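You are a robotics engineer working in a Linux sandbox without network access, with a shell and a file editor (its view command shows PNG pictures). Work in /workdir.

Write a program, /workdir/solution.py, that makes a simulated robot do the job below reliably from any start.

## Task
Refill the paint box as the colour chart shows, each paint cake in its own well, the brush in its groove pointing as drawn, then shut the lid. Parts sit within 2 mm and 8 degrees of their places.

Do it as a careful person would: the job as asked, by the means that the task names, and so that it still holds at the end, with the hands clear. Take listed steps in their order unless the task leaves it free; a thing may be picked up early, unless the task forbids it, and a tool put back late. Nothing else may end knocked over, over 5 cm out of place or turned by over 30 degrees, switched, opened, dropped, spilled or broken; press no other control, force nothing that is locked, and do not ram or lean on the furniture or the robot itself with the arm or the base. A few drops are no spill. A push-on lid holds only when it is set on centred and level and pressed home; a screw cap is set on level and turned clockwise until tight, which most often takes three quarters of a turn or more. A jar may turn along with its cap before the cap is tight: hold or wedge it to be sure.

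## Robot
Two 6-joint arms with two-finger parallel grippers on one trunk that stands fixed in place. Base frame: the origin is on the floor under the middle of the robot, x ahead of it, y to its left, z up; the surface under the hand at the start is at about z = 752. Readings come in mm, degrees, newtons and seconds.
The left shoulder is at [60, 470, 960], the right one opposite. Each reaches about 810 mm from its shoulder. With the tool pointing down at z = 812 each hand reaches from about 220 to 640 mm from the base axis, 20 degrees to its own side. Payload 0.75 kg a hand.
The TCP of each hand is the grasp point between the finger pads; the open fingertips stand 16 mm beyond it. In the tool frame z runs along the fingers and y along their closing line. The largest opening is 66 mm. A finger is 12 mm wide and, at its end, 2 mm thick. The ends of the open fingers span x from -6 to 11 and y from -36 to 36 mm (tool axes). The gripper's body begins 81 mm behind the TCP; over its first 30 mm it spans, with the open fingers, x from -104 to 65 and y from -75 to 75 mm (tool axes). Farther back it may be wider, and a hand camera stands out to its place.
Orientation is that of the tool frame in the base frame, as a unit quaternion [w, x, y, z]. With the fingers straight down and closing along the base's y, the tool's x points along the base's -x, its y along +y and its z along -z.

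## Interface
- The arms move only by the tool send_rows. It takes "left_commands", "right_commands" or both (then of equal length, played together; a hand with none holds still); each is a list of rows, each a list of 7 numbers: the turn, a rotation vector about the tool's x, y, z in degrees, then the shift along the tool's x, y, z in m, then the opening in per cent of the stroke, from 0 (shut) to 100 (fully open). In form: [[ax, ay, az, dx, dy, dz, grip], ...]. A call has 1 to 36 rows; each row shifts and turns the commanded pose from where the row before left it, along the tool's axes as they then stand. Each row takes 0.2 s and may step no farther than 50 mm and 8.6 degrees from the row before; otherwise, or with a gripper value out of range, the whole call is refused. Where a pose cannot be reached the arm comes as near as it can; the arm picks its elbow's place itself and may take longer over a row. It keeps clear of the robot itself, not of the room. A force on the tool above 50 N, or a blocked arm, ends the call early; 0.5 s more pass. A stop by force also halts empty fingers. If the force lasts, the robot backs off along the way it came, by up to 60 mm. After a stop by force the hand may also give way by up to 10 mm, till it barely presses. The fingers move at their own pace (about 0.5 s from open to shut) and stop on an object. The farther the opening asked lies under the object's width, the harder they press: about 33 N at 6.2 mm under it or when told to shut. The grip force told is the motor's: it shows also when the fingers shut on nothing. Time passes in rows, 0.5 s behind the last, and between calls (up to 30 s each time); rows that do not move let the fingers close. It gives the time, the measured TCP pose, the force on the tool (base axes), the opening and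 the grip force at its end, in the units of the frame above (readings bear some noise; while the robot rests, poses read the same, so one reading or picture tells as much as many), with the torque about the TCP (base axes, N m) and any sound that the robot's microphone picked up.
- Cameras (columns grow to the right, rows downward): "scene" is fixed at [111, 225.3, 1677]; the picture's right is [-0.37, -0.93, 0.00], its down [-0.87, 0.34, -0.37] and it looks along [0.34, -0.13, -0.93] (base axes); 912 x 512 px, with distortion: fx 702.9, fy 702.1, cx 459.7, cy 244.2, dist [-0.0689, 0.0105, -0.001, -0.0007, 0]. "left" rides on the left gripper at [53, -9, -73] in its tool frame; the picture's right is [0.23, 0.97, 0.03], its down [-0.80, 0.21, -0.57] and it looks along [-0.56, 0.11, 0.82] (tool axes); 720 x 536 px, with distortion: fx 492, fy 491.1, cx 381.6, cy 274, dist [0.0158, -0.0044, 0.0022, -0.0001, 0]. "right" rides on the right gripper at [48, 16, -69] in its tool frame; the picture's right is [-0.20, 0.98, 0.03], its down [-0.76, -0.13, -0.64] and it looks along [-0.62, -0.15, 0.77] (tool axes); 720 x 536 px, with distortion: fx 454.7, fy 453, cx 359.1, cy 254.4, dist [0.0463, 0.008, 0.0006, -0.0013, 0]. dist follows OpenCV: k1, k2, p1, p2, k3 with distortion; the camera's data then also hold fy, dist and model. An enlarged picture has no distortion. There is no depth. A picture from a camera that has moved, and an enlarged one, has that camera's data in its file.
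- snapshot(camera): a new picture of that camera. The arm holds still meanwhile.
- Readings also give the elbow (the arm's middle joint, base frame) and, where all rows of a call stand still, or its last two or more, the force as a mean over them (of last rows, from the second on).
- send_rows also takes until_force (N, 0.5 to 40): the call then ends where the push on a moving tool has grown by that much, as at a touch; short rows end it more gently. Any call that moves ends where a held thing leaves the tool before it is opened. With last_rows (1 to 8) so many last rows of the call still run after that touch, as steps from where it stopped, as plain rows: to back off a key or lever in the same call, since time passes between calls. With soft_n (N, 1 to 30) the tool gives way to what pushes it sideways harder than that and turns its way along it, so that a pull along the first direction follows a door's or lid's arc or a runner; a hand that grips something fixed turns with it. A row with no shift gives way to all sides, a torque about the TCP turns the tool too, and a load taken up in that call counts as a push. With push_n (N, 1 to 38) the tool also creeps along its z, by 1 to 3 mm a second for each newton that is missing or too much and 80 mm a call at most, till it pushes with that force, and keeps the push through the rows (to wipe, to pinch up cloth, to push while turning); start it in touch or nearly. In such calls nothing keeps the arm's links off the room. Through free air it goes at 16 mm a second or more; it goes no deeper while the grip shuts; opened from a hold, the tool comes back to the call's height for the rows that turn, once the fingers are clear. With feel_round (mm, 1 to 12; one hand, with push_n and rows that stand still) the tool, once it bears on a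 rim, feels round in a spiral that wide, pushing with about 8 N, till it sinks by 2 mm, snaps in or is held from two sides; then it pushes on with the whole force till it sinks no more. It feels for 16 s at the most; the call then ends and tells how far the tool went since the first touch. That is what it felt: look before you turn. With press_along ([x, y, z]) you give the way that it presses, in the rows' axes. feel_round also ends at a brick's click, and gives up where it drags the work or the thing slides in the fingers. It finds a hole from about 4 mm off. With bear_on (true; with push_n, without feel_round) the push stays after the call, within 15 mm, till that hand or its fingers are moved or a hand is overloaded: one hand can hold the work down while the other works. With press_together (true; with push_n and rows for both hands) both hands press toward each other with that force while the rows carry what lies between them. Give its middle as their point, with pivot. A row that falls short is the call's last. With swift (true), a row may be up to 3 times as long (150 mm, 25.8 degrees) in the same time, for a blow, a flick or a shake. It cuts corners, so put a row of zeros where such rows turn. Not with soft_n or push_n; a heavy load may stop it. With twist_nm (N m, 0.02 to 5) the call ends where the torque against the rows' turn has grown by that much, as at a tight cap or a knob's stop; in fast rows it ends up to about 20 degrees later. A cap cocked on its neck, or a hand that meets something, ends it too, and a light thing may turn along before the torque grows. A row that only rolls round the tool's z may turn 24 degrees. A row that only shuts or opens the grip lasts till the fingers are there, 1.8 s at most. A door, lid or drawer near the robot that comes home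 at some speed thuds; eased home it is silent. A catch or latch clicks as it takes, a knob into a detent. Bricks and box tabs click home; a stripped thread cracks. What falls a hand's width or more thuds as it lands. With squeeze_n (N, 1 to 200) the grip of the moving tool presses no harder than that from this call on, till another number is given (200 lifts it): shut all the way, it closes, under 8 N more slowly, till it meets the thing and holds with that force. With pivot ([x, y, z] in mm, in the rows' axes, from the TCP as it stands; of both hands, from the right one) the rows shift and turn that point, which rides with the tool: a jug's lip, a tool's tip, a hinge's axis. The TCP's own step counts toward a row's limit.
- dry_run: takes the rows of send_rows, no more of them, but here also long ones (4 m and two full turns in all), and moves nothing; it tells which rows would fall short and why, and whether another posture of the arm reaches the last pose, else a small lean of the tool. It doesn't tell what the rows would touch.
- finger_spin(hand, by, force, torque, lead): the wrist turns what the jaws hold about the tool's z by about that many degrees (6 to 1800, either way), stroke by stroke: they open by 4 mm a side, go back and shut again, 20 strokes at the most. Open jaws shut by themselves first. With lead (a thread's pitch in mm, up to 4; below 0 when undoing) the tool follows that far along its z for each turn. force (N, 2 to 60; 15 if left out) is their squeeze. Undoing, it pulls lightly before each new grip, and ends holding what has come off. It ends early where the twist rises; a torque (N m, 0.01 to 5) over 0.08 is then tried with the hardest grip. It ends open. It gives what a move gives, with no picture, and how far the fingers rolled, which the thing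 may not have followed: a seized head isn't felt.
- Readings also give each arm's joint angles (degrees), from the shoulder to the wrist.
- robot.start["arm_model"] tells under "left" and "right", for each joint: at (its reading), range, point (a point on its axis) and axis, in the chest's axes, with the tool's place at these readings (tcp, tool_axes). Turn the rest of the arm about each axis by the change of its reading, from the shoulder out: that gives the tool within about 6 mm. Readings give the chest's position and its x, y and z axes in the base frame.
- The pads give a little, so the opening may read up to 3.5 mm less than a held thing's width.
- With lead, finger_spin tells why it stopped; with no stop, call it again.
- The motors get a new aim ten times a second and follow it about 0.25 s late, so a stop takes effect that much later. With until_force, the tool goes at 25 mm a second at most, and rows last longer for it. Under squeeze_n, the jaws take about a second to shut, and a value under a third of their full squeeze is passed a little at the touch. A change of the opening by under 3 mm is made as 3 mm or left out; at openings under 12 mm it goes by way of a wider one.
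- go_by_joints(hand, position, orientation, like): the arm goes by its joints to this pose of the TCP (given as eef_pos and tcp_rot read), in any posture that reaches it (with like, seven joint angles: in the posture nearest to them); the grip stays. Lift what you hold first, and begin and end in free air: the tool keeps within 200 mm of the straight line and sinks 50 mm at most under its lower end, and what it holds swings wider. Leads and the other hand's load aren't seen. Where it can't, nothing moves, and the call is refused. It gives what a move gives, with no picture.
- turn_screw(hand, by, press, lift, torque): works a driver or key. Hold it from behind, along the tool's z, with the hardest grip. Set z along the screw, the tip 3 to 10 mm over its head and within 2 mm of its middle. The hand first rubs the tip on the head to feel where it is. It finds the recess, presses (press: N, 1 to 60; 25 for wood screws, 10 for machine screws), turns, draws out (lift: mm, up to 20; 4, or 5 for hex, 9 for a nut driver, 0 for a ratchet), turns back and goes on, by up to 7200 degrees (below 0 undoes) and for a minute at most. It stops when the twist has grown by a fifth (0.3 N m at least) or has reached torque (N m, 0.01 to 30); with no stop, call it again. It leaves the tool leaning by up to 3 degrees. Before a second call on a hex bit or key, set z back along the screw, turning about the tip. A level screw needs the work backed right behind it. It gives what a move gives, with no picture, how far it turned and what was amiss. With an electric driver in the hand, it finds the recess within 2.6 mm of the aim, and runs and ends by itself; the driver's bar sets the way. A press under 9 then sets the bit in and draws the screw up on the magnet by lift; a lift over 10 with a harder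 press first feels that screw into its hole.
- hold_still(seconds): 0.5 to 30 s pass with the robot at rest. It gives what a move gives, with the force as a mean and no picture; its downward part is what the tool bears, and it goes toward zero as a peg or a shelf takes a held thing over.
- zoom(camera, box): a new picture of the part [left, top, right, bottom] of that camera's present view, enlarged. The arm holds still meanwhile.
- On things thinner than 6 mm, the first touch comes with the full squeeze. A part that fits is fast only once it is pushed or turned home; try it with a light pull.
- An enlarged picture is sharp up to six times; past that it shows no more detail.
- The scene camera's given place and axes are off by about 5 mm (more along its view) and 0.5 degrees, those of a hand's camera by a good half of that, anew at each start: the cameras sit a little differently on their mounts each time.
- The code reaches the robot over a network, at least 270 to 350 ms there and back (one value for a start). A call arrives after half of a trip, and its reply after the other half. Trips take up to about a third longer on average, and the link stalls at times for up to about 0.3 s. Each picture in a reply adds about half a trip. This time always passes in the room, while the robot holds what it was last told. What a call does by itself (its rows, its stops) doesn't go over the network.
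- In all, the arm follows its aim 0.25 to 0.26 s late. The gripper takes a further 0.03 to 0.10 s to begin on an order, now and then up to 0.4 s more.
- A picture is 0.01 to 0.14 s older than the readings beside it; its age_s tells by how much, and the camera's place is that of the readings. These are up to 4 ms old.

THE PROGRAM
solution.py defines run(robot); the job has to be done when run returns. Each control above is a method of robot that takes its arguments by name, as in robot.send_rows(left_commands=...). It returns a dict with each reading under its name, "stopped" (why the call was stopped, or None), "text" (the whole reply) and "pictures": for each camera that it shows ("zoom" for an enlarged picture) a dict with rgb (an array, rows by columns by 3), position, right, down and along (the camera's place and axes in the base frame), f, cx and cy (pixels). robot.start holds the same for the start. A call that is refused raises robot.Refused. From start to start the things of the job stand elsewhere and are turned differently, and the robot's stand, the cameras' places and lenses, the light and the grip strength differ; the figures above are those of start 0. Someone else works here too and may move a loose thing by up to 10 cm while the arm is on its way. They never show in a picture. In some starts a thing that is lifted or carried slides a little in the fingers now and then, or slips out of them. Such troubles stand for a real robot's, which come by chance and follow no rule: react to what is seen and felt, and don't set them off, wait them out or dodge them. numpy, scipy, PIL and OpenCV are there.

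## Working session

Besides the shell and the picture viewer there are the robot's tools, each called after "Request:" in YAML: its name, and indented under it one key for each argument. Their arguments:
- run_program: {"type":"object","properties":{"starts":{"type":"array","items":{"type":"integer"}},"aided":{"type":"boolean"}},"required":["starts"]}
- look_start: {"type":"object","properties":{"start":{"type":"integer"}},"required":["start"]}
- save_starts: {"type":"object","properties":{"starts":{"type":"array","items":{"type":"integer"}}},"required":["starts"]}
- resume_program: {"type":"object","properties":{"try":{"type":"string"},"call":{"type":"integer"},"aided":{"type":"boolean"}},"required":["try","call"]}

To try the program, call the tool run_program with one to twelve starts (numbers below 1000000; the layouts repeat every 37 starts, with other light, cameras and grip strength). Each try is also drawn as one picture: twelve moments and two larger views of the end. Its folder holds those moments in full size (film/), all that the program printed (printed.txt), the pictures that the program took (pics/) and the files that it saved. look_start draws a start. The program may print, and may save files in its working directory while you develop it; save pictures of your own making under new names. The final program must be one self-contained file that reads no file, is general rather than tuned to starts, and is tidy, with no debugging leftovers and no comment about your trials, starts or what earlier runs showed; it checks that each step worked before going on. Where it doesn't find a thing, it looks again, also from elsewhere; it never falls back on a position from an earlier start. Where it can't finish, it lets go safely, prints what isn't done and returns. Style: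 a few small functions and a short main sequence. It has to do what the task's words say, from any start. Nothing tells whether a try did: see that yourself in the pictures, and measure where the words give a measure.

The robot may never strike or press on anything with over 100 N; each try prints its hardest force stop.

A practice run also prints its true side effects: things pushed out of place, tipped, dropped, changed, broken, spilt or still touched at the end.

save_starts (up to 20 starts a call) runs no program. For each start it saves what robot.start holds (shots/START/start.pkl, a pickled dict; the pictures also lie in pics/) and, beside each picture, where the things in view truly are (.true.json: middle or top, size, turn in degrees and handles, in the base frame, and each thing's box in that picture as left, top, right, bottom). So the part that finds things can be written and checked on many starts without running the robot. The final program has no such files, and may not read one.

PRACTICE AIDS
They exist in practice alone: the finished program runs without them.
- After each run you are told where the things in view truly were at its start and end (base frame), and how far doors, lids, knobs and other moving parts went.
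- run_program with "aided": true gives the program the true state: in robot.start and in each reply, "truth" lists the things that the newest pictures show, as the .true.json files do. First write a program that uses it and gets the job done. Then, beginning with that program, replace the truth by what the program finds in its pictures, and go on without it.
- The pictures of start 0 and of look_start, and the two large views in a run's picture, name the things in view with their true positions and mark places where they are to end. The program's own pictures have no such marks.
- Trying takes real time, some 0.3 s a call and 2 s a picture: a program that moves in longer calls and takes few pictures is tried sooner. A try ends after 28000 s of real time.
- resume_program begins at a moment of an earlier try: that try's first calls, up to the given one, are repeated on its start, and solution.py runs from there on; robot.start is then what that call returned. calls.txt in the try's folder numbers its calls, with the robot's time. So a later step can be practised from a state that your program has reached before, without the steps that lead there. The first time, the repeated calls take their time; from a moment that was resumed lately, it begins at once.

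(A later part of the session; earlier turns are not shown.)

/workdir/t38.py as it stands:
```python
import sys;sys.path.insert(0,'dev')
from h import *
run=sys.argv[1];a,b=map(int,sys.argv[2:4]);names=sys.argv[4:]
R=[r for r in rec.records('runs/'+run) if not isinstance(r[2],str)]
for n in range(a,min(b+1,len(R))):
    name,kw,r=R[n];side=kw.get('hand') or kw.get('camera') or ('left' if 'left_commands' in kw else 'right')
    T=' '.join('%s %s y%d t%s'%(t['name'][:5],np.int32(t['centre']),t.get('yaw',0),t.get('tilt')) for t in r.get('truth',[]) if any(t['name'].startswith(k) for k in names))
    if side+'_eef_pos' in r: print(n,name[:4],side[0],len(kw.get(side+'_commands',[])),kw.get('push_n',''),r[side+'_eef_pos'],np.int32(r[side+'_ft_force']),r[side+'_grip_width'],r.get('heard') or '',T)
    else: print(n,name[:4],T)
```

Request:
run_program:
  starts: [0,5,8,12,20,29]
  aided: true

```text
start 0: the program ran to its end; ended at 181 s after 81 calls; force stops 0; side effects: none; picture: runs/026_start0/film.png
truly, at the start (base frame, mm): watercolour paint box middle [426.0, 161.0, 760.0], turned 90.0 degrees; light green paint cake middle [401.0, -178.0, 755.0], turned 24.0 degrees; white paint cake middle [497.0, -190.0, 755.0], turned 103.0 degrees; dark green paint cake middle [459.0, 47.0, 755.0], turned 137.0 degrees; yellow paint cake middle [505.0, -104.0, 755.0], turned -171.0 degrees; ochre paint cake middle [440.0, -68.0, 755.0], turned -35.0 degrees; scarlet paint cake middle [468.0, -31.0, 755.0], turned -170.0 degrees; light brown paint cake middle [560.0, -160.0, 755.0], turned -20.0 degrees; crimson paint cake middle [469.0, -147.0, 755.0], turned -115.0 degrees; dark brown paint cake middle [397.0, 37.0, 755.0], turned 93.0 degrees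; bright blue paint cake middle [425.0, -25.0, 755.0], turned 43.0 degrees; black paint cake middle [394.0, -83.0, 755.0], turned 33.0 degrees; dark blue paint cake middle [560.0, -97.0, 755.0], turned 78.0 degrees; pocket paintbrush middle [435.0, 306.0, 754.0], turned 12.0 degrees; paint box lid middle [499.0, 161.0, 805.0], turned to 122.0 degrees (shut 0.0, open 122.0); colour chart middle [643.0, 163.0, 887.0], turned -88.0 degrees
truly, at the end (base frame, mm): watercolour paint box middle [451.0, 140.0, 760.0], turned 90.0 degrees; light green paint cake middle [401.0, -178.0, 755.0], turned 24.0 degrees; white paint cake middle [497.0, -190.0, 755.0], turned 103.0 degrees; dark green paint cake middle [459.0, 47.0, 755.0], turned 137.0 degrees; yellow paint cake middle [505.0, -104.0, 755.0], turned -171.0 degrees; ochre paint cake middle [440.0, -68.0, 755.0], turned -35.0 degrees; scarlet paint cake middle [468.0, -31.0, 755.0], turned -170.0 degrees; light brown paint cake middle [560.0, -160.0, 755.0], turned -20.0 degrees; crimson paint cake middle [469.0, -147.0, 755.0], turned -115.0 degrees; dark brown paint cake middle [397.0, 37.0, 755.0], turned 93.0 degrees; bright blue paint cake middle [425.0, -25.0, 755.0], turned 43.0 degrees; black paint cake middle [394.0, -83.0, 755.0], turned 33.0 degrees; dark blue paint cake middle [560.0, -97.0, 755.0], turned 78.0 degrees; pocket paintbrush middle [435.0, 306.0, 754.0], turned 12.0 degrees; paint box lid middle [449.0, 140.0, 773.0], turned to -0.0 degrees (shut 0.0, open 122.0); colour chart middle [643.0, 163.0, 887.0], turned -88.0 degrees
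truly, parts that move: paint box lid turns from 0 (shut) to 122 (open) degrees: 122 at the start, -0 to 122 on the way, -0 at the end
the lid did not click shut

start 5: the program ran to its end; ended at 182 s after 81 calls; force stops 0; side effects: none; picture: runs/026_start5/film.png
truly, at the start (base frame, mm): watercolour paint box middle [533.0, 167.0, 760.0], turned 91.0 degrees; light green paint cake middle [518.0, -117.0, 755.0], turned 135.0 degrees; white paint cake middle [398.0, -106.0, 755.0], turned -171.0 degrees; dark green paint cake middle [483.0, -51.0, 755.0], turned 26.0 degrees; yellow paint cake middle [389.0, -185.0, 755.0], turned -41.0 degrees; ochre paint cake middle [509.0, -239.0, 755.0], turned -18.0 degrees; scarlet paint cake middle [432.0, -94.0, 755.0], turned 156.0 degrees; light brown paint cake middle [551.0, -55.0, 755.0], turned -153.0 degrees; crimson paint cake middle [541.0, -163.0, 755.0], turned 126.0 degrees; dark brown paint cake middle [470.0, -202.0, 755.0], turned 12.0 degrees; bright blue paint cake middle [420.0, -26.0, 755.0], turned -56.0 degrees; black paint cake middle [428.0, 39.0, 755.0], turned 64.0 degrees; dark blue paint cake middle [461.0, -156.0, 755.0], turned -19.0 degrees; pocket paintbrush middle [527.0, 341.0, 754.0], turned 24.0 degrees; paint box lid middle [610.0, 169.0, 808.0], turned to 122.0 degrees (shut 0.0, open 122.0); colour chart middle [715.0, 71.0, 886.0], turned -105.0 degrees
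truly, at the end (base frame, mm): watercolour paint box middle [543.0, 162.0, 760.0], turned 91.0 degrees; dark green paint cake middle [483.0, -51.0, 755.0], turned 26.0 degrees; yellow paint cake middle [389.0, -185.0, 755.0], turned -41.0 degrees; scarlet paint cake middle [432.0, -94.0, 755.0], turned 156.0 degrees; dark brown paint cake middle [470.0, -202.0, 755.0], turned 12.0 degrees; bright blue paint cake middle [420.0, -26.0, 755.0], turned -56.0 degrees; black paint cake middle [428.0, 39.0, 755.0], turned 64.0 degrees; dark blue paint cake middle [461.0, -156.0, 755.0], turned -19.0 degrees; pocket paintbrush middle [527.0, 341.0, 754.0], turned 24.0 degrees; paint box lid middle [541.0, 162.0, 774.0], turned to -0.0 degrees (shut 0.0, open 122.0); colour chart middle [715.0, 71.0, 886.0], turned -105.0 degrees; felt pen middle [829.0, 295.0, 759.0], turned -107.0 degrees; rinsing bowl middle [558.0, -553.0, 782.0], turned -152.0 degrees; pencil middle [848.0, 336.0, 756.0], turned -26.0 degrees; felt pen cap middle [877.0, 280.0, 759.0], turned -107.0 degrees; sponge middle [625.0, -381.0, 768.0]
truly, parts that move: paint box lid turns from 0 (shut) to 122 (open) degrees: 122 at the start, -0 to 122 on the way, -0 at the end
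the lid did not click shut

start 8: the program ran to its end; ended at 183 s after 81 calls; force stops 0; side effects: none; picture: runs/026_start8/film.png
truly, at the start (base frame, mm): watercolour paint box middle [442.0, 174.0, 753.0], turned -67.0 degrees; light green paint cake middle [388.0, -167.0, 747.0], turned 1.0 degrees; white paint cake middle [333.0, -107.0, 747.0], turned -168.0 degrees; dark green paint cake middle [401.0, -105.0, 747.0], turned -13.0 degrees; yellow paint cake middle [326.0, 9.0, 747.0], turned -11.0 degrees; ochre paint cake middle [483.0, -41.0, 747.0], turned 164.0 degrees; scarlet paint cake middle [434.0, -154.0, 747.0], turned -11.0 degrees; light brown paint cake middle [361.0, -9.0, 747.0], turned -162.0 degrees; crimson paint cake middle [448.0, 55.0, 747.0], turned 166.0 degrees; dark brown paint cake middle [389.0, -62.0, 747.0], turned -106.0 degrees; bright blue paint cake middle [323.0, -49.0, 747.0], turned 61.0 degrees; black paint cake middle [479.0, -147.0, 747.0], turned -60.0 degrees; dark blue paint cake middle [449.0, -77.0, 747.0], turned -73.0 degrees; pocket paintbrush middle [500.0, 284.0, 746.0], turned -30.0 degrees; paint box lid middle [372.0, 145.0, 800.0], turned to 122.0 degrees (shut 0.0, open 122.0); colour chart middle [624.0, 133.0, 879.0], turned -98.0 degrees
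truly, at the end (base frame, mm): watercolour paint box middle [463.0, 158.0, 753.0], turned -68.0 degrees; yellow paint cake middle [326.0, 9.0, 747.0], turned -11.0 degrees; ochre paint cake middle [483.0, -41.0, 747.0], turned 164.0 degrees; light brown paint cake middle [361.0, -9.0, 747.0], turned -162.0 degrees; crimson paint cake middle [448.0, 55.0, 747.0], turned 166.0 degrees; bright blue paint cake middle [323.0, -49.0, 747.0], turned 61.0 degrees; pocket paintbrush middle [500.0, 284.0, 746.0], turned -30.0 degrees; paint box lid middle [466.0, 159.0, 766.0], turned to -0.0 degrees (shut 0.0, open 122.0); colour chart middle [624.0, 133.0, 879.0], turned -98.0 degrees; felt pen middle [712.0, 368.0, 751.0], turned -100.0 degrees; felt pen cap middle [758.0, 359.0, 751.0], turned -100.0 degrees; pencil middle [747.0, 393.0, 748.0], turned -6.0 degrees; rinsing bowl middle [603.0, -450.0, 775.0], turned -64.0 degrees; art book cover middle [881.0, 202.0, 761.0], turned to -0.0 degrees (shut 0.0, open 180.0); art book middle [881.0, 204.0, 754.0], turned -82.0 degrees; bauble card middle [709.0, 520.0, 744.0], turned -94.0 degrees
truly, parts that move: paint box lid turns from 0 (shut) to 122 (open) degrees: 122 at the start, -0 to 122 on the way, -0 at the end; art book cover turns from 0 (shut) to 180 (open) degrees: -0 at the start, -0 to -0 on the way, -0 at the end
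the lid did not click shut

start 12: the program ran to its end; ended at 192 s after 81 calls; force stops 0; side effects: none; picture: runs/026_start12/film.png
truly, at the start (base frame, mm): watercolour paint box middle [483.0, 65.0, 758.0], turned 43.0 degrees; light green paint cake middle [546.0, -97.0, 753.0], turned 169.0 degrees; white paint cake middle [374.0, -227.0, 753.0], turned -145.0 degrees; dark green paint cake middle [410.0, -114.0, 753.0], turned -62.0 degrees; yellow paint cake middle [434.0, -147.0, 753.0], turned 89.0 degrees; ochre paint cake middle [496.0, -73.0, 753.0], turned 121.0 degrees; scarlet paint cake middle [531.0, -129.0, 753.0], turned 73.0 degrees; light brown paint cake middle [425.0, -24.0, 753.0], turned -21.0 degrees; crimson paint cake middle [475.0, -263.0, 753.0], turned 85.0 degrees; dark brown paint cake middle [511.0, -280.0, 753.0], turned -4.0 degrees; bright blue paint cake middle [376.0, -174.0, 753.0], turned -158.0 degrees; black paint cake middle [511.0, -220.0, 753.0], turned 48.0 degrees; dark blue paint cake middle [482.0, -118.0, 753.0], turned 175.0 degrees; pocket paintbrush middle [461.0, 221.0, 752.0], turned 60.0 degrees; paint box lid middle [531.0, 13.0, 802.0], turned to 122.0 degrees (shut 0.0, open 122.0); colour chart middle [677.0, 35.0, 885.0], turned -100.0 degrees
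truly, at the end (base frame, mm): watercolour paint box middle [504.0, 44.0, 758.0], turned 43.0 degrees; light green paint cake middle [546.0, -97.0, 753.0], turned 169.0 degrees; white paint cake middle [374.0, -227.0, 753.0], turned -145.0 degrees; dark green paint cake middle [410.0, -114.0, 753.0], turned -62.0 degrees; yellow paint cake middle [434.0, -147.0, 753.0], turned 89.0 degrees; ochre paint cake middle [496.0, -73.0, 753.0], turned 121.0 degrees; scarlet paint cake middle [531.0, -129.0, 753.0], turned 73.0 degrees; light brown paint cake middle [425.0, -24.0, 753.0], turned -21.0 degrees; crimson paint cake middle [475.0, -263.0, 753.0], turned 85.0 degrees; dark brown paint cake middle [511.0, -280.0, 753.0], turned -4.0 degrees; bright blue paint cake middle [376.0, -174.0, 753.0], turned -158.0 degrees; black paint cake middle [511.0, -220.0, 753.0], turned 48.0 degrees; dark blue paint cake middle [482.0, -118.0, 753.0], turned 175.0 degrees; pocket paintbrush middle [461.0, 221.0, 752.0], turned 60.0 degrees; paint box lid middle [502.0, 45.0, 770.0], turned to -0.0 degrees (shut 0.0, open 122.0); colour chart middle [677.0, 35.0, 885.0], turned -100.0 degrees
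truly, parts that move: paint box lid turns from 0 (shut) to 122 (open) degrees: 122 at the start, -0 to 122 on the way, -0 at the end
the lid did not click shut

start 20: the program ran to its end; ended at 178 s after 79 calls; force stops 0; side effects: none; picture: runs/026_start20/film.png
truly, at the start (base frame, mm): watercolour paint box middle [421.0, 228.0, 755.0], turned 97.0 degrees; light green paint cake middle [385.0, 124.0, 750.0], turned 84.0 degrees; white paint cake middle [393.0, 62.0, 750.0], turned -88.0 degrees; dark green paint cake middle [530.0, 147.0, 750.0], turned -168.0 degrees; yellow paint cake middle [542.0, -66.0, 750.0], turned 53.0 degrees; ochre paint cake middle [413.0, 29.0, 750.0], turned 126.0 degrees; scarlet paint cake middle [492.0, 135.0, 750.0], turned 74.0 degrees; light brown paint cake middle [517.0, 87.0, 750.0], turned -15.0 degrees; crimson paint cake middle [563.0, -19.0, 750.0], turned -157.0 degrees; dark brown paint cake middle [448.0, 54.0, 750.0], turned 60.0 degrees; bright blue paint cake middle [397.0, -49.0, 750.0], turned 7.0 degrees; black paint cake middle [438.0, 108.0, 750.0], turned 87.0 degrees; dark blue paint cake middle [485.0, -25.0, 750.0], turned -139.0 degrees; pocket paintbrush middle [439.0, 416.0, 749.0], turned -31.0 degrees; paint box lid middle [494.0, 237.0, 801.0], turned to 122.0 degrees (shut 0.0, open 122.0); colour chart middle [640.0, 264.0, 882.0], turned -86.0 degrees
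truly, at the end (base frame, mm): watercolour paint box middle [450.0, 207.0, 755.0], turned 97.0 degrees; light green paint cake middle [385.0, 124.0, 750.0], turned 84.0 degrees; white paint cake middle [393.0, 62.0, 750.0], turned -88.0 degrees; dark green paint cake middle [530.0, 147.0, 750.0], turned -168.0 degrees; yellow paint cake middle [542.0, -66.0, 750.0], turned 53.0 degrees; ochre paint cake middle [413.0, 29.0, 750.0], turned 126.0 degrees; scarlet paint cake middle [492.0, 132.0, 750.0], turned 84.0 degrees; light brown paint cake middle [517.0, 87.0, 750.0], turned -15.0 degrees; crimson paint cake middle [563.0, -19.0, 750.0], turned -157.0 degrees; dark brown paint cake middle [448.0, 54.0, 750.0], turned 60.0 degrees; bright blue paint cake middle [397.0, -49.0, 750.0], turned 7.0 degrees; black paint cake middle [438.0, 108.0, 750.0], turned 87.0 degrees; dark blue paint cake middle [485.0, -25.0, 750.0], turned -139.0 degrees; pocket paintbrush middle [439.0, 416.0, 749.0], turned -31.0 degrees; paint box lid middle [448.0, 207.0, 768.0], turned to -0.0 degrees (shut 0.0, open 122.0); colour chart middle [640.0, 264.0, 882.0], turned -86.0 degrees
truly, parts that move: paint box lid turns from 0 (shut) to 122 (open) degrees: 122 at the start, -0 to 122 on the way, -0 at the end
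the lid did not click shut

start 29: the program ran to its end; ended at 174 s after 78 calls; force stops 0; side effects: none; picture: runs/026_start29/film.png
truly, at the start (base frame, mm): watercolour paint box middle [426.0, 271.0, 752.0], turned -168.0 degrees; light green paint cake middle [487.0, 59.0, 747.0], turned 93.0 degrees; white paint cake middle [534.0, 164.0, 747.0], turned 29.0 degrees; dark green paint cake middle [504.0, 138.0, 747.0], turned 34.0 degrees; yellow paint cake middle [526.0, -69.0, 747.0], turned 178.0 degrees; ochre paint cake middle [520.0, 21.0, 747.0], turned 110.0 degrees; scarlet paint cake middle [399.0, 84.0, 747.0], turned -180.0 degrees; light brown paint cake middle [539.0, 75.0, 747.0], turned 81.0 degrees; crimson paint cake middle [576.0, 14.0, 747.0], turned 167.0 degrees; dark brown paint cake middle [442.0, 76.0, 747.0], turned -175.0 degrees; bright blue paint cake middle [460.0, -36.0, 747.0], turned 177.0 degrees; black paint cake middle [608.0, -17.0, 747.0], turned 95.0 degrees; dark blue paint cake middle [463.0, 126.0, 747.0], turned 49.0 degrees; pocket paintbrush middle [408.0, 416.0, 746.0], turned -117.0 degrees; paint box lid middle [411.0, 344.0, 799.0], turned to 122.0 degrees (shut 0.0, open 122.0); colour chart middle [631.0, 320.0, 879.0], turned -79.0 degrees
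truly, at the end (base frame, mm): watercolour paint box middle [436.0, 270.0, 752.0], turned -169.0 degrees; light green paint cake middle [487.0, 59.0, 747.0], turned 93.0 degrees; white paint cake middle [534.0, 164.0, 747.0], turned 29.0 degrees; yellow paint cake middle [526.0, -69.0, 747.0], turned 178.0 degrees; ochre paint cake middle [520.0, 21.0, 747.0], turned 110.0 degrees; scarlet paint cake middle [399.0, 84.0, 747.0], turned -180.0 degrees; dark brown paint cake middle [442.0, 76.0, 747.0], turned -175.0 degrees; bright blue paint cake middle [460.0, -36.0, 747.0], turned 177.0 degrees; dark blue paint cake middle [463.0, 126.0, 747.0], turned 49.0 degrees; pocket paintbrush middle [408.0, 416.0, 746.0], turned -117.0 degrees; paint box lid middle [436.0, 267.0, 766.0], turned to -0.0 degrees (shut 0.0, open 122.0); colour chart middle [631.0, 320.0, 879.0], turned -79.0 degrees; felt pen middle [637.0, 571.0, 751.0], turned -81.0 degrees; felt pen cap middle [684.0, 577.0, 751.0], turned -81.0 degrees; sponge middle [745.0, -74.0, 761.0]; pencil middle [643.0, 627.0, 748.0], turned -2.0 degrees
truly, parts that move: paint box lid turns from 0 (shut) to 122 (open) degrees: 122 at the start, -0 to 122 on the way, -0 at the end
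the lid did not click shut
```

```bash
cd /workdir && for s in 0 5 8 12 20 29; do echo == $s; sed -n '/SAVED/,$p' runs/026_start$s/log.txt | grep -v settle | cut -c1-150; done
```

```text
== 0
47 SAVED found
49   box [-0.42 -0.65 -0.11 0.27 -0.45 -0.21] 0.97 0.03 0.02
49 ROOM None
49 SWEEP 0.04
51   box [1.01 0.56 0.09 -0.21 0.50 0.14] 0.58 0.00 0.02
61   lid [-0.05 -0.03 -1.12 -1.83 -0.49 -0.04] 0.93 0.00
61   box [0.00 0.00 0.00 -0.00 -0.00 -0.00] 0.00 1.00 0.33
61   BOX SEARCH [121.06 9.63 15.12 -2.85 2.40 -0.48] 0.10 0.90 0.28
64    press 4.91 [-3.90 3.30 20.30] 0.00
64   pressed 16 {None, 'click'} [3.01 -2.44 0.76]
69    press 5.95 [-9.70 8.00 29.10] 0.00
69   pressed 28 {None, 'click'} [5.48 -5.17 0.85]
74    press 5.08 [-9.20 7.70 32.80] 0.00
74   pressed 38 {None, 'click'} [8.21 -7.62 0.91]
79    press 17.28 [-6.90 7.70 25.00] 0.00
79   pressed 38 {None, 'click'} [4.54 -4.41 -10.06]
== 5
46 SAVED found
48   box [-0.08 -0.35 -0.24 -0.33 0.27 0.06] 0.98 0.02 0.03
48 ROOM None
48 SWEEP 0.37
51   box [-0.76 0.67 -0.07 -0.19 -0.32 0.06] 0.60 0.01 0.02
61   lid [0.07 -0.85 -0.58 -1.18 0.14 0.12] 0.85 0.02
61   box [0.00 0.00 -0.00 0.00 0.00 -0.00] 0.00 1.00 0.34
61   BOX SEARCH [-59.44 9.85 -7.87 0.40 0.00 -1.51] 0.07 0.93 0.28
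64    press 6.49 [-3.80 4.20 19.70] 0.00
64   pressed 16 {None} [1.15 -0.34 0.59]
69    press 7.39 [-10.00 5.90 25.60] 0.00
69   pressed 28 {None, 'click'} [2.05 -0.15 -1.40]
74    press 7.79 [-9.80 7.70 30.90] 0.00
74   pressed 38 {None, 'click'} [2.61 -1.71 -1.60]
79    press 8.69 [-15.20 9.90 31.90] 0.00
79   pressed 38 {None, 'click'} [1.72 -1.60 -1.60]
== 8
46 SAVED found
48   box [-0.02 -0.15 0.35 0.32 0.02 -0.04] 0.99 0.01 0.06
48 ROOM None
48 SWEEP 0.04
51   box [-0.44 0.21 -0.63 -0.51 -0.23 0.03] 0.93 0.03 0.02
61   lid [0.60 -0.89 -0.50 -2.82 0.55 -0.06] 0.93 0.00
61   box [0.00 0.00 0.00 -0.00 0.00 0.00] 0.00 1.00 0.34
61   BOX SEARCH [70.73 -16.11 -0.70 0.29 -0.30 179.96] 0.06 0.90 0.25
64    press 5.24 [-7.40 5.40 19.40] 0.00
64   pressed 16 {None, 'click'} [1.35 -0.79 -0.47]
69    press 7.44 [-12.10 8.70 28.10] 0.00
69   pressed 28 {None, 'click'} [3.33 -3.36 -0.40]
74    press 6.89 [-12.30 9.10 31.40] 0.00
74   pressed 38 {None, 'click'} [6.45 -5.61 -0.44]
79    press 6.79 [-9.10 6.90 30.40] 0.00
79   pressed 38 {None, 'click'} [6.94 -5.56 -0.35]
== 12
46 SAVED found
48   box [-0.71 -0.33 0.23 0.33 -0.17 0.10] 0.93 0.03 0.04
48 ROOM None
48 SWEEP 1.00
51   box [1.46 -0.59 -1.07 -0.14 0.03 -0.41] 0.06 0.01 1.00
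51   BOX SEARCH [130.52 107.15 -0.66 -2.69 3.51 178.45] 0.11 0.64 0.31
61   lid [0.09 0.02 -0.07 -1.47 -0.28 -0.15] 0.67 0.00
61   box [0.00 0.00 0.00 -0.00 0.00 -0.00] 0.00 0.95 0.35
61   BOX SEARCH [-4.82 -75.99 2.94 -0.42 0.80 0.20] 0.08 0.65 0.27
64    press 3.90 [-5.90 5.00 18.10] 0.00
64   pressed 16 {None, 'click'} [3.09 -1.73 -0.34]
69    press 9.00 [-8.20 8.90 23.20] 0.00
69   pressed 28 {None, 'click'} [3.67 -4.74 -0.24]
74    press 6.30 [-7.70 7.20 25.00] 0.00
74   pressed 38 {None, 'click'} [5.20 -5.94 -0.25]
79    press 27.10 [-1.30 0.50 10.20] 0.00
79   pressed 38 {None, 'click'} [3.01 -1.58 -19.08]
== 20
45 SAVED found
47   box [0.11 -0.35 0.25 -0.26 -0.39 0.07] 0.98 0.02 0.02
47 ROOM None
47 SWEEP 0.04
49   box [0.47 0.52 -0.29 -0.07 0.41 -0.09] 0.67 0.01 0.02
59   lid [-0.33 -0.54 -1.13 -1.47 -0.45 -0.14] 1.00 0.00
59   box [0.39 -0.59 -2.08 0.13 0.02 -0.56] 0.04 0.96 0.34
59   BOX SEARCH [111.26 -18.72 3.46 -2.49 1.13 -178.50] 0.13 0.87 0.25
62    press 7.48 [-3.60 3.20 18.70] 0.00
62   pressed 16 {None, 'click'} [2.45 -2.07 -0.75]
67    press 7.84 [-9.10 5.70 31.70] 0.00
67   pressed 28 {None, 'click'} [5.83 -4.29 -0.71]
72    press 7.31 [-9.70 6.70 36.70] 0.00
72   pressed 38 {None, 'click'} [8.21 -6.68 -0.67]
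77    press 8.31 [-10.20 7.30 36.20] 0.00
77   pressed 38 {None, 'click'} [8.65 -6.90 -1.58]
== 29
44 SAVED found
46   box [0.17 0.33 0.37 0.39 0.20 -0.08] 0.96 0.04 0.06
46 ROOM None
46 SWEEP 0.04
48   box [-0.21 -0.21 0.37 -0.64 0.36 -0.09] 0.52 0.03 0.04
58   lid [-0.97 -3.05 -1.24 -2.30 0.08 -0.12] 0.70 0.00
58   box [0.00 0.00 0.00 -0.00 -0.00 -0.00] 0.00 1.00 0.34
58   BOX SEARCH [81.71 -46.40 -2.48 1.29 1.90 -179.81] 0.10 0.81 0.26
61    press 6.58 [-3.60 3.10 19.80] 0.00
61   pressed 16 {None, 'click'} [1.07 -1.68 -0.11]
66    press 7.58 [-10.40 5.60 31.60] 0.00
66   pressed 28 {None, 'click'} [1.86 -0.63 -0.40]
71    press 7.39 [-13.20 7.50 38.90] 0.00
71   pressed 38 {None, 'click'} [3.89 -3.20 -0.42]
76    press 7.88 [-13.20 8.80 40.20] 0.00
76   pressed 38 {None, 'click'} [3.10 -2.56 -0.34]
```

```bash
cd /workdir && python3 t38.py 026_start0 44 81 water; python3 t38.py 026_start8 44 81 water
```

```text
44 snap water [426 161 760] y90 t0
45 send l 16  [396.4, 136.8, 838.3] [ 3 -5 -3] 65.9  water [426 161 760] y90 t0
46 snap water [426 161 760] y90 t0
47 hold r 0  [302.5, -461.3, 1021.6] [4 0 2] 65.9  water [426 161 760] y90 t0
48 send l 8  [376.8, 107.2, 915.5] [ 1 -3 -2] 65.9  water [426 161 760] y90 t0
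49 snap water [426 161 760] y90 t0
50 send l 22  [513.7, 162.7, 884.3] [-10   6  -1] 44.1  water [426 161 760] y90 t0
51 snap water [426 161 760] y90 t0
52 send l 10  [511.6, 160.8, 837.4] [-2  2  2] 44.1  water [426 161 760] y90 t0
53 send l 8  [501.8, 160.2, 840.6] [10 -6 -1] 44.1  water [426 161 760] y90 t0
54 send l 8  [469.9, 161.5, 858.4] [ 8 -5 -1] 44.1  water [426 161 760] y90 t0
55 send l 8  [457.7, 163.4, 864.1] [-6  4  0] 44.1  water [426 161 760] y90 t0
56 send l 8  [449.2, 161.3, 839.4] [ 7 -6 -1] 44.1  water [426 161 760] y90 t0
57 send l 8  [432.5, 160.8, 838.0] [ 8 -4 -2] 44.1  water [426 161 760] y90 t0
58 send l 8  [403.8, 162.5, 802.6] [1 0 2] 44.1  water [426 161 760] y90 t0
59 send l 7  [404.1, 162.3, 862.5] [ 1  0 -4] 44.1  water [426 161 760] y90 t0
60 send l 7  [418.3, 190.6, 931.8] [ 0  0 -3] 44.1  water [426 161 760] y90 t0
61 snap water [426 161 760] y90 t0
62 send l 20  [407.5, 162.6, 818.5] [0 0 1] 0.0  water [426 161 760] y90 t0
63 send l 8  [407.4, 163.5, 795.5] [-1  1  2] 0.0  water [426 161 760] y90 t0
64 send l 6 16 [411.0, 160.4, 790.5] [-3  3 20] 0.0 click water [429 159 760] y90 t0
65 go_b l 0  [411.0, 160.3, 790.5] [0 0 2] 0.0  water [429 158 760] y90 t0
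66 send l 6  [411.3, 160.4, 831.2] [ 0  0 -4] 0.0  water [429 159 760] y90 t0
67 send l 6  [407.7, 162.9, 818.9] [1 0 2] 0.0  water [429 159 760] y90 t0
68 send l 8  [407.9, 162.8, 796.6] [0 0 3] 0.0  water [429 159 760] y90 t0
69 send l 6 28 [413.5, 157.7, 790.5] [-9  8 29] 0.0  water [434 154 760] y90 t0
70 go_b l 0  [414.6, 156.7, 790.4] [ 2 -1  2] 0.0  water [436 152 760] y90 t0
71 send l 6  [413.1, 158.1, 830.3] [ 0  0 -4] 0.0  water [436 153 760] y90 t0
72 send l 6  [404.7, 162.8, 820.1] [1 0 2] 0.0  water [436 153 760] y90 t0
73 send l 9  [406.1, 162.6, 795.8] [0 0 2] 0.0  water [436 153 760] y90 t0
74 send l 6 38 [414.3, 155.3, 790.5] [-9  7 32] 0.0  water [444 145 760] y90 t0
75 go_b l 0  [414.3, 155.1, 790.7] [0 0 3] 0.0  water [444 145 760] y90 t0
76 send l 6  [416.5, 153.9, 831.8] [ 1 -2 -3] 0.0  water [444 146 760] y90 t0
77 send l 7  [398.5, 163.9, 819.7] [ 6 -5 -3] 0.0  water [444 146 760] y90 t0
78 send l 8  [397.7, 163.6, 797.0] [1 0 2] 0.0  water [444 146 760] y90 t0
79 send l 6 38 [402.7, 158.5, 779.6] [-6  7 25] 0.0  water [451 140 760] y90 t0
80 go_b l 0  [402.8, 158.3, 779.8] [ 0 -1  3] 0.0  water [451 140 760] y90 t0
81 send l 6  [402.5, 158.3, 818.3] [ 0  0 -4] 0.0  water [451 140 760] y90 t0
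44 send l 13  [432.7, 219.4, 856.4] [ 6 -4 -2] 65.9  water [442 174 753] y-67 t0
45 snap water [442 174 753] y-67 t0
46 hold r 0  [293.7, -466.1, 1021.7] [5 0 3] 65.9  water [442 174 753] y-67 t0
47 send l 12  [451.1, 287.5, 894.1] [ 6 -1 -2] 65.9  water [442 174 753] y-67 t0
48 snap water [442 174 753] y-67 t0
49 send l 36  [364.6, 150.3, 884.8] [-4  5  0] 44.1  water [442 174 753] y-67 t0
50 send l 6  [358.4, 140.0, 885.0] [-4  4  0] 44.1  water [442 174 753] y-67 t0
51 snap water [442 174 753] y-67 t0
52 send l 10  [359.5, 140.3, 839.4] [ 1 -1  2] 44.1  water [442 174 753] y-67 t0
53 send l 8  [369.5, 144.7, 840.5] [-5  4  1] 44.1  water [442 174 753] y-67 t0
54 send l 8  [400.4, 157.1, 859.9] [-6  5  0] 44.1  water [443 174 753] y-67 t0
55 send l 8  [413.4, 161.2, 864.0] [ 7 -5 -1] 44.1  water [443 174 753] y-67 t0
56 send l 8  [420.6, 165.4, 838.8] [-6  5  0] 44.1  water [443 174 753] y-67 t0
57 send l 8  [437.9, 173.0, 837.2] [-6  4  1] 44.1  water [442 174 753] y-67 t0
58 send l 8  [466.4, 185.7, 800.2] [ 1 -1  2] 44.1  water [442 174 753] y-67 t0
59 send l 7  [466.6, 185.0, 860.1] [ 0  0 -4] 44.1  water [442 174 753] y-67 t0
60 send l 8  [390.6, 188.2, 921.8] [ 5 -5 -1] 44.1  water [442 174 753] y-67 t0
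61 snap water [442 174 753] y-67 t0
62 send l 15  [466.6, 186.8, 815.3] [-5  2  1] 0.0  water [442 174 753] y-67 t0
63 send l 9  [464.9, 187.7, 789.8] [0 0 1] 0.0  water [442 174 753] y-67 t0
64 send l 6 16 [468.0, 186.2, 784.5] [-7  5 19] 0.0 click water [445 172 753] y-67 t0
65 go_b l 0  [467.9, 186.1, 784.7] [0 0 2] 0.0  water [445 172 753] y-67 t0
66 send l 6  [467.6, 185.7, 823.6] [ 1  0 -4] 0.0  water [445 172 753] y-67 t0
67 send l 5  [466.8, 186.4, 814.9] [1 0 1] 0.0  water [445 172 753] y-67 t0
68 send l 8  [465.5, 186.7, 792.1] [1 0 2] 0.0  water [445 172 753] y-67 t0
69 send l 6 28 [470.1, 183.7, 784.6] [-12   8  28] 0.0  water [449 168 753] y-68 t0
70 go_b l 0  [470.5, 183.2, 785.0] [0 0 2] 0.0  water [450 168 753] y-68 t0
71 send l 6  [469.6, 183.1, 823.5] [-1  0 -4] 0.0  water [449 168 753] y-68 t0
72 send l 6  [469.2, 188.7, 813.2] [-1  0  1] 0.0  water [449 168 753] y-68 t0
73 send l 8  [468.2, 186.6, 791.5] [1 0 1] 0.0  water [449 168 753] y-68 t0
74 send l 6 38 [475.2, 182.4, 784.5] [-12   9  31] 0.0  water [456 163 753] y-68 t0
75 go_b l 0  [475.2, 182.1, 784.9] [0 0 3] 0.0  water [457 163 753] y-68 t0
76 send l 6  [474.7, 182.3, 822.6] [ 0  0 -3] 0.0  water [456 163 753] y-68 t0
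77 send l 10  [475.6, 191.6, 814.1] [-7  4  0] 0.0  water [456 163 753] y-68 t0
78 send l 8  [475.3, 191.2, 791.5] [0 0 3] 0.0  water [456 163 753] y-68 t0
79 send l 6 38 [483.3, 186.4, 784.6] [-9  6 30] 0.0  water [463 158 753] y-68 t0
80 go_b l 0  [483.2, 186.1, 785.0] [-1  0  3] 0.0  water [463 158 753] y-68 t0
81 send l 6  [482.6, 185.7, 823.1] [-1  0 -3] 0.0  water [463 158 753] y-68 t0
```

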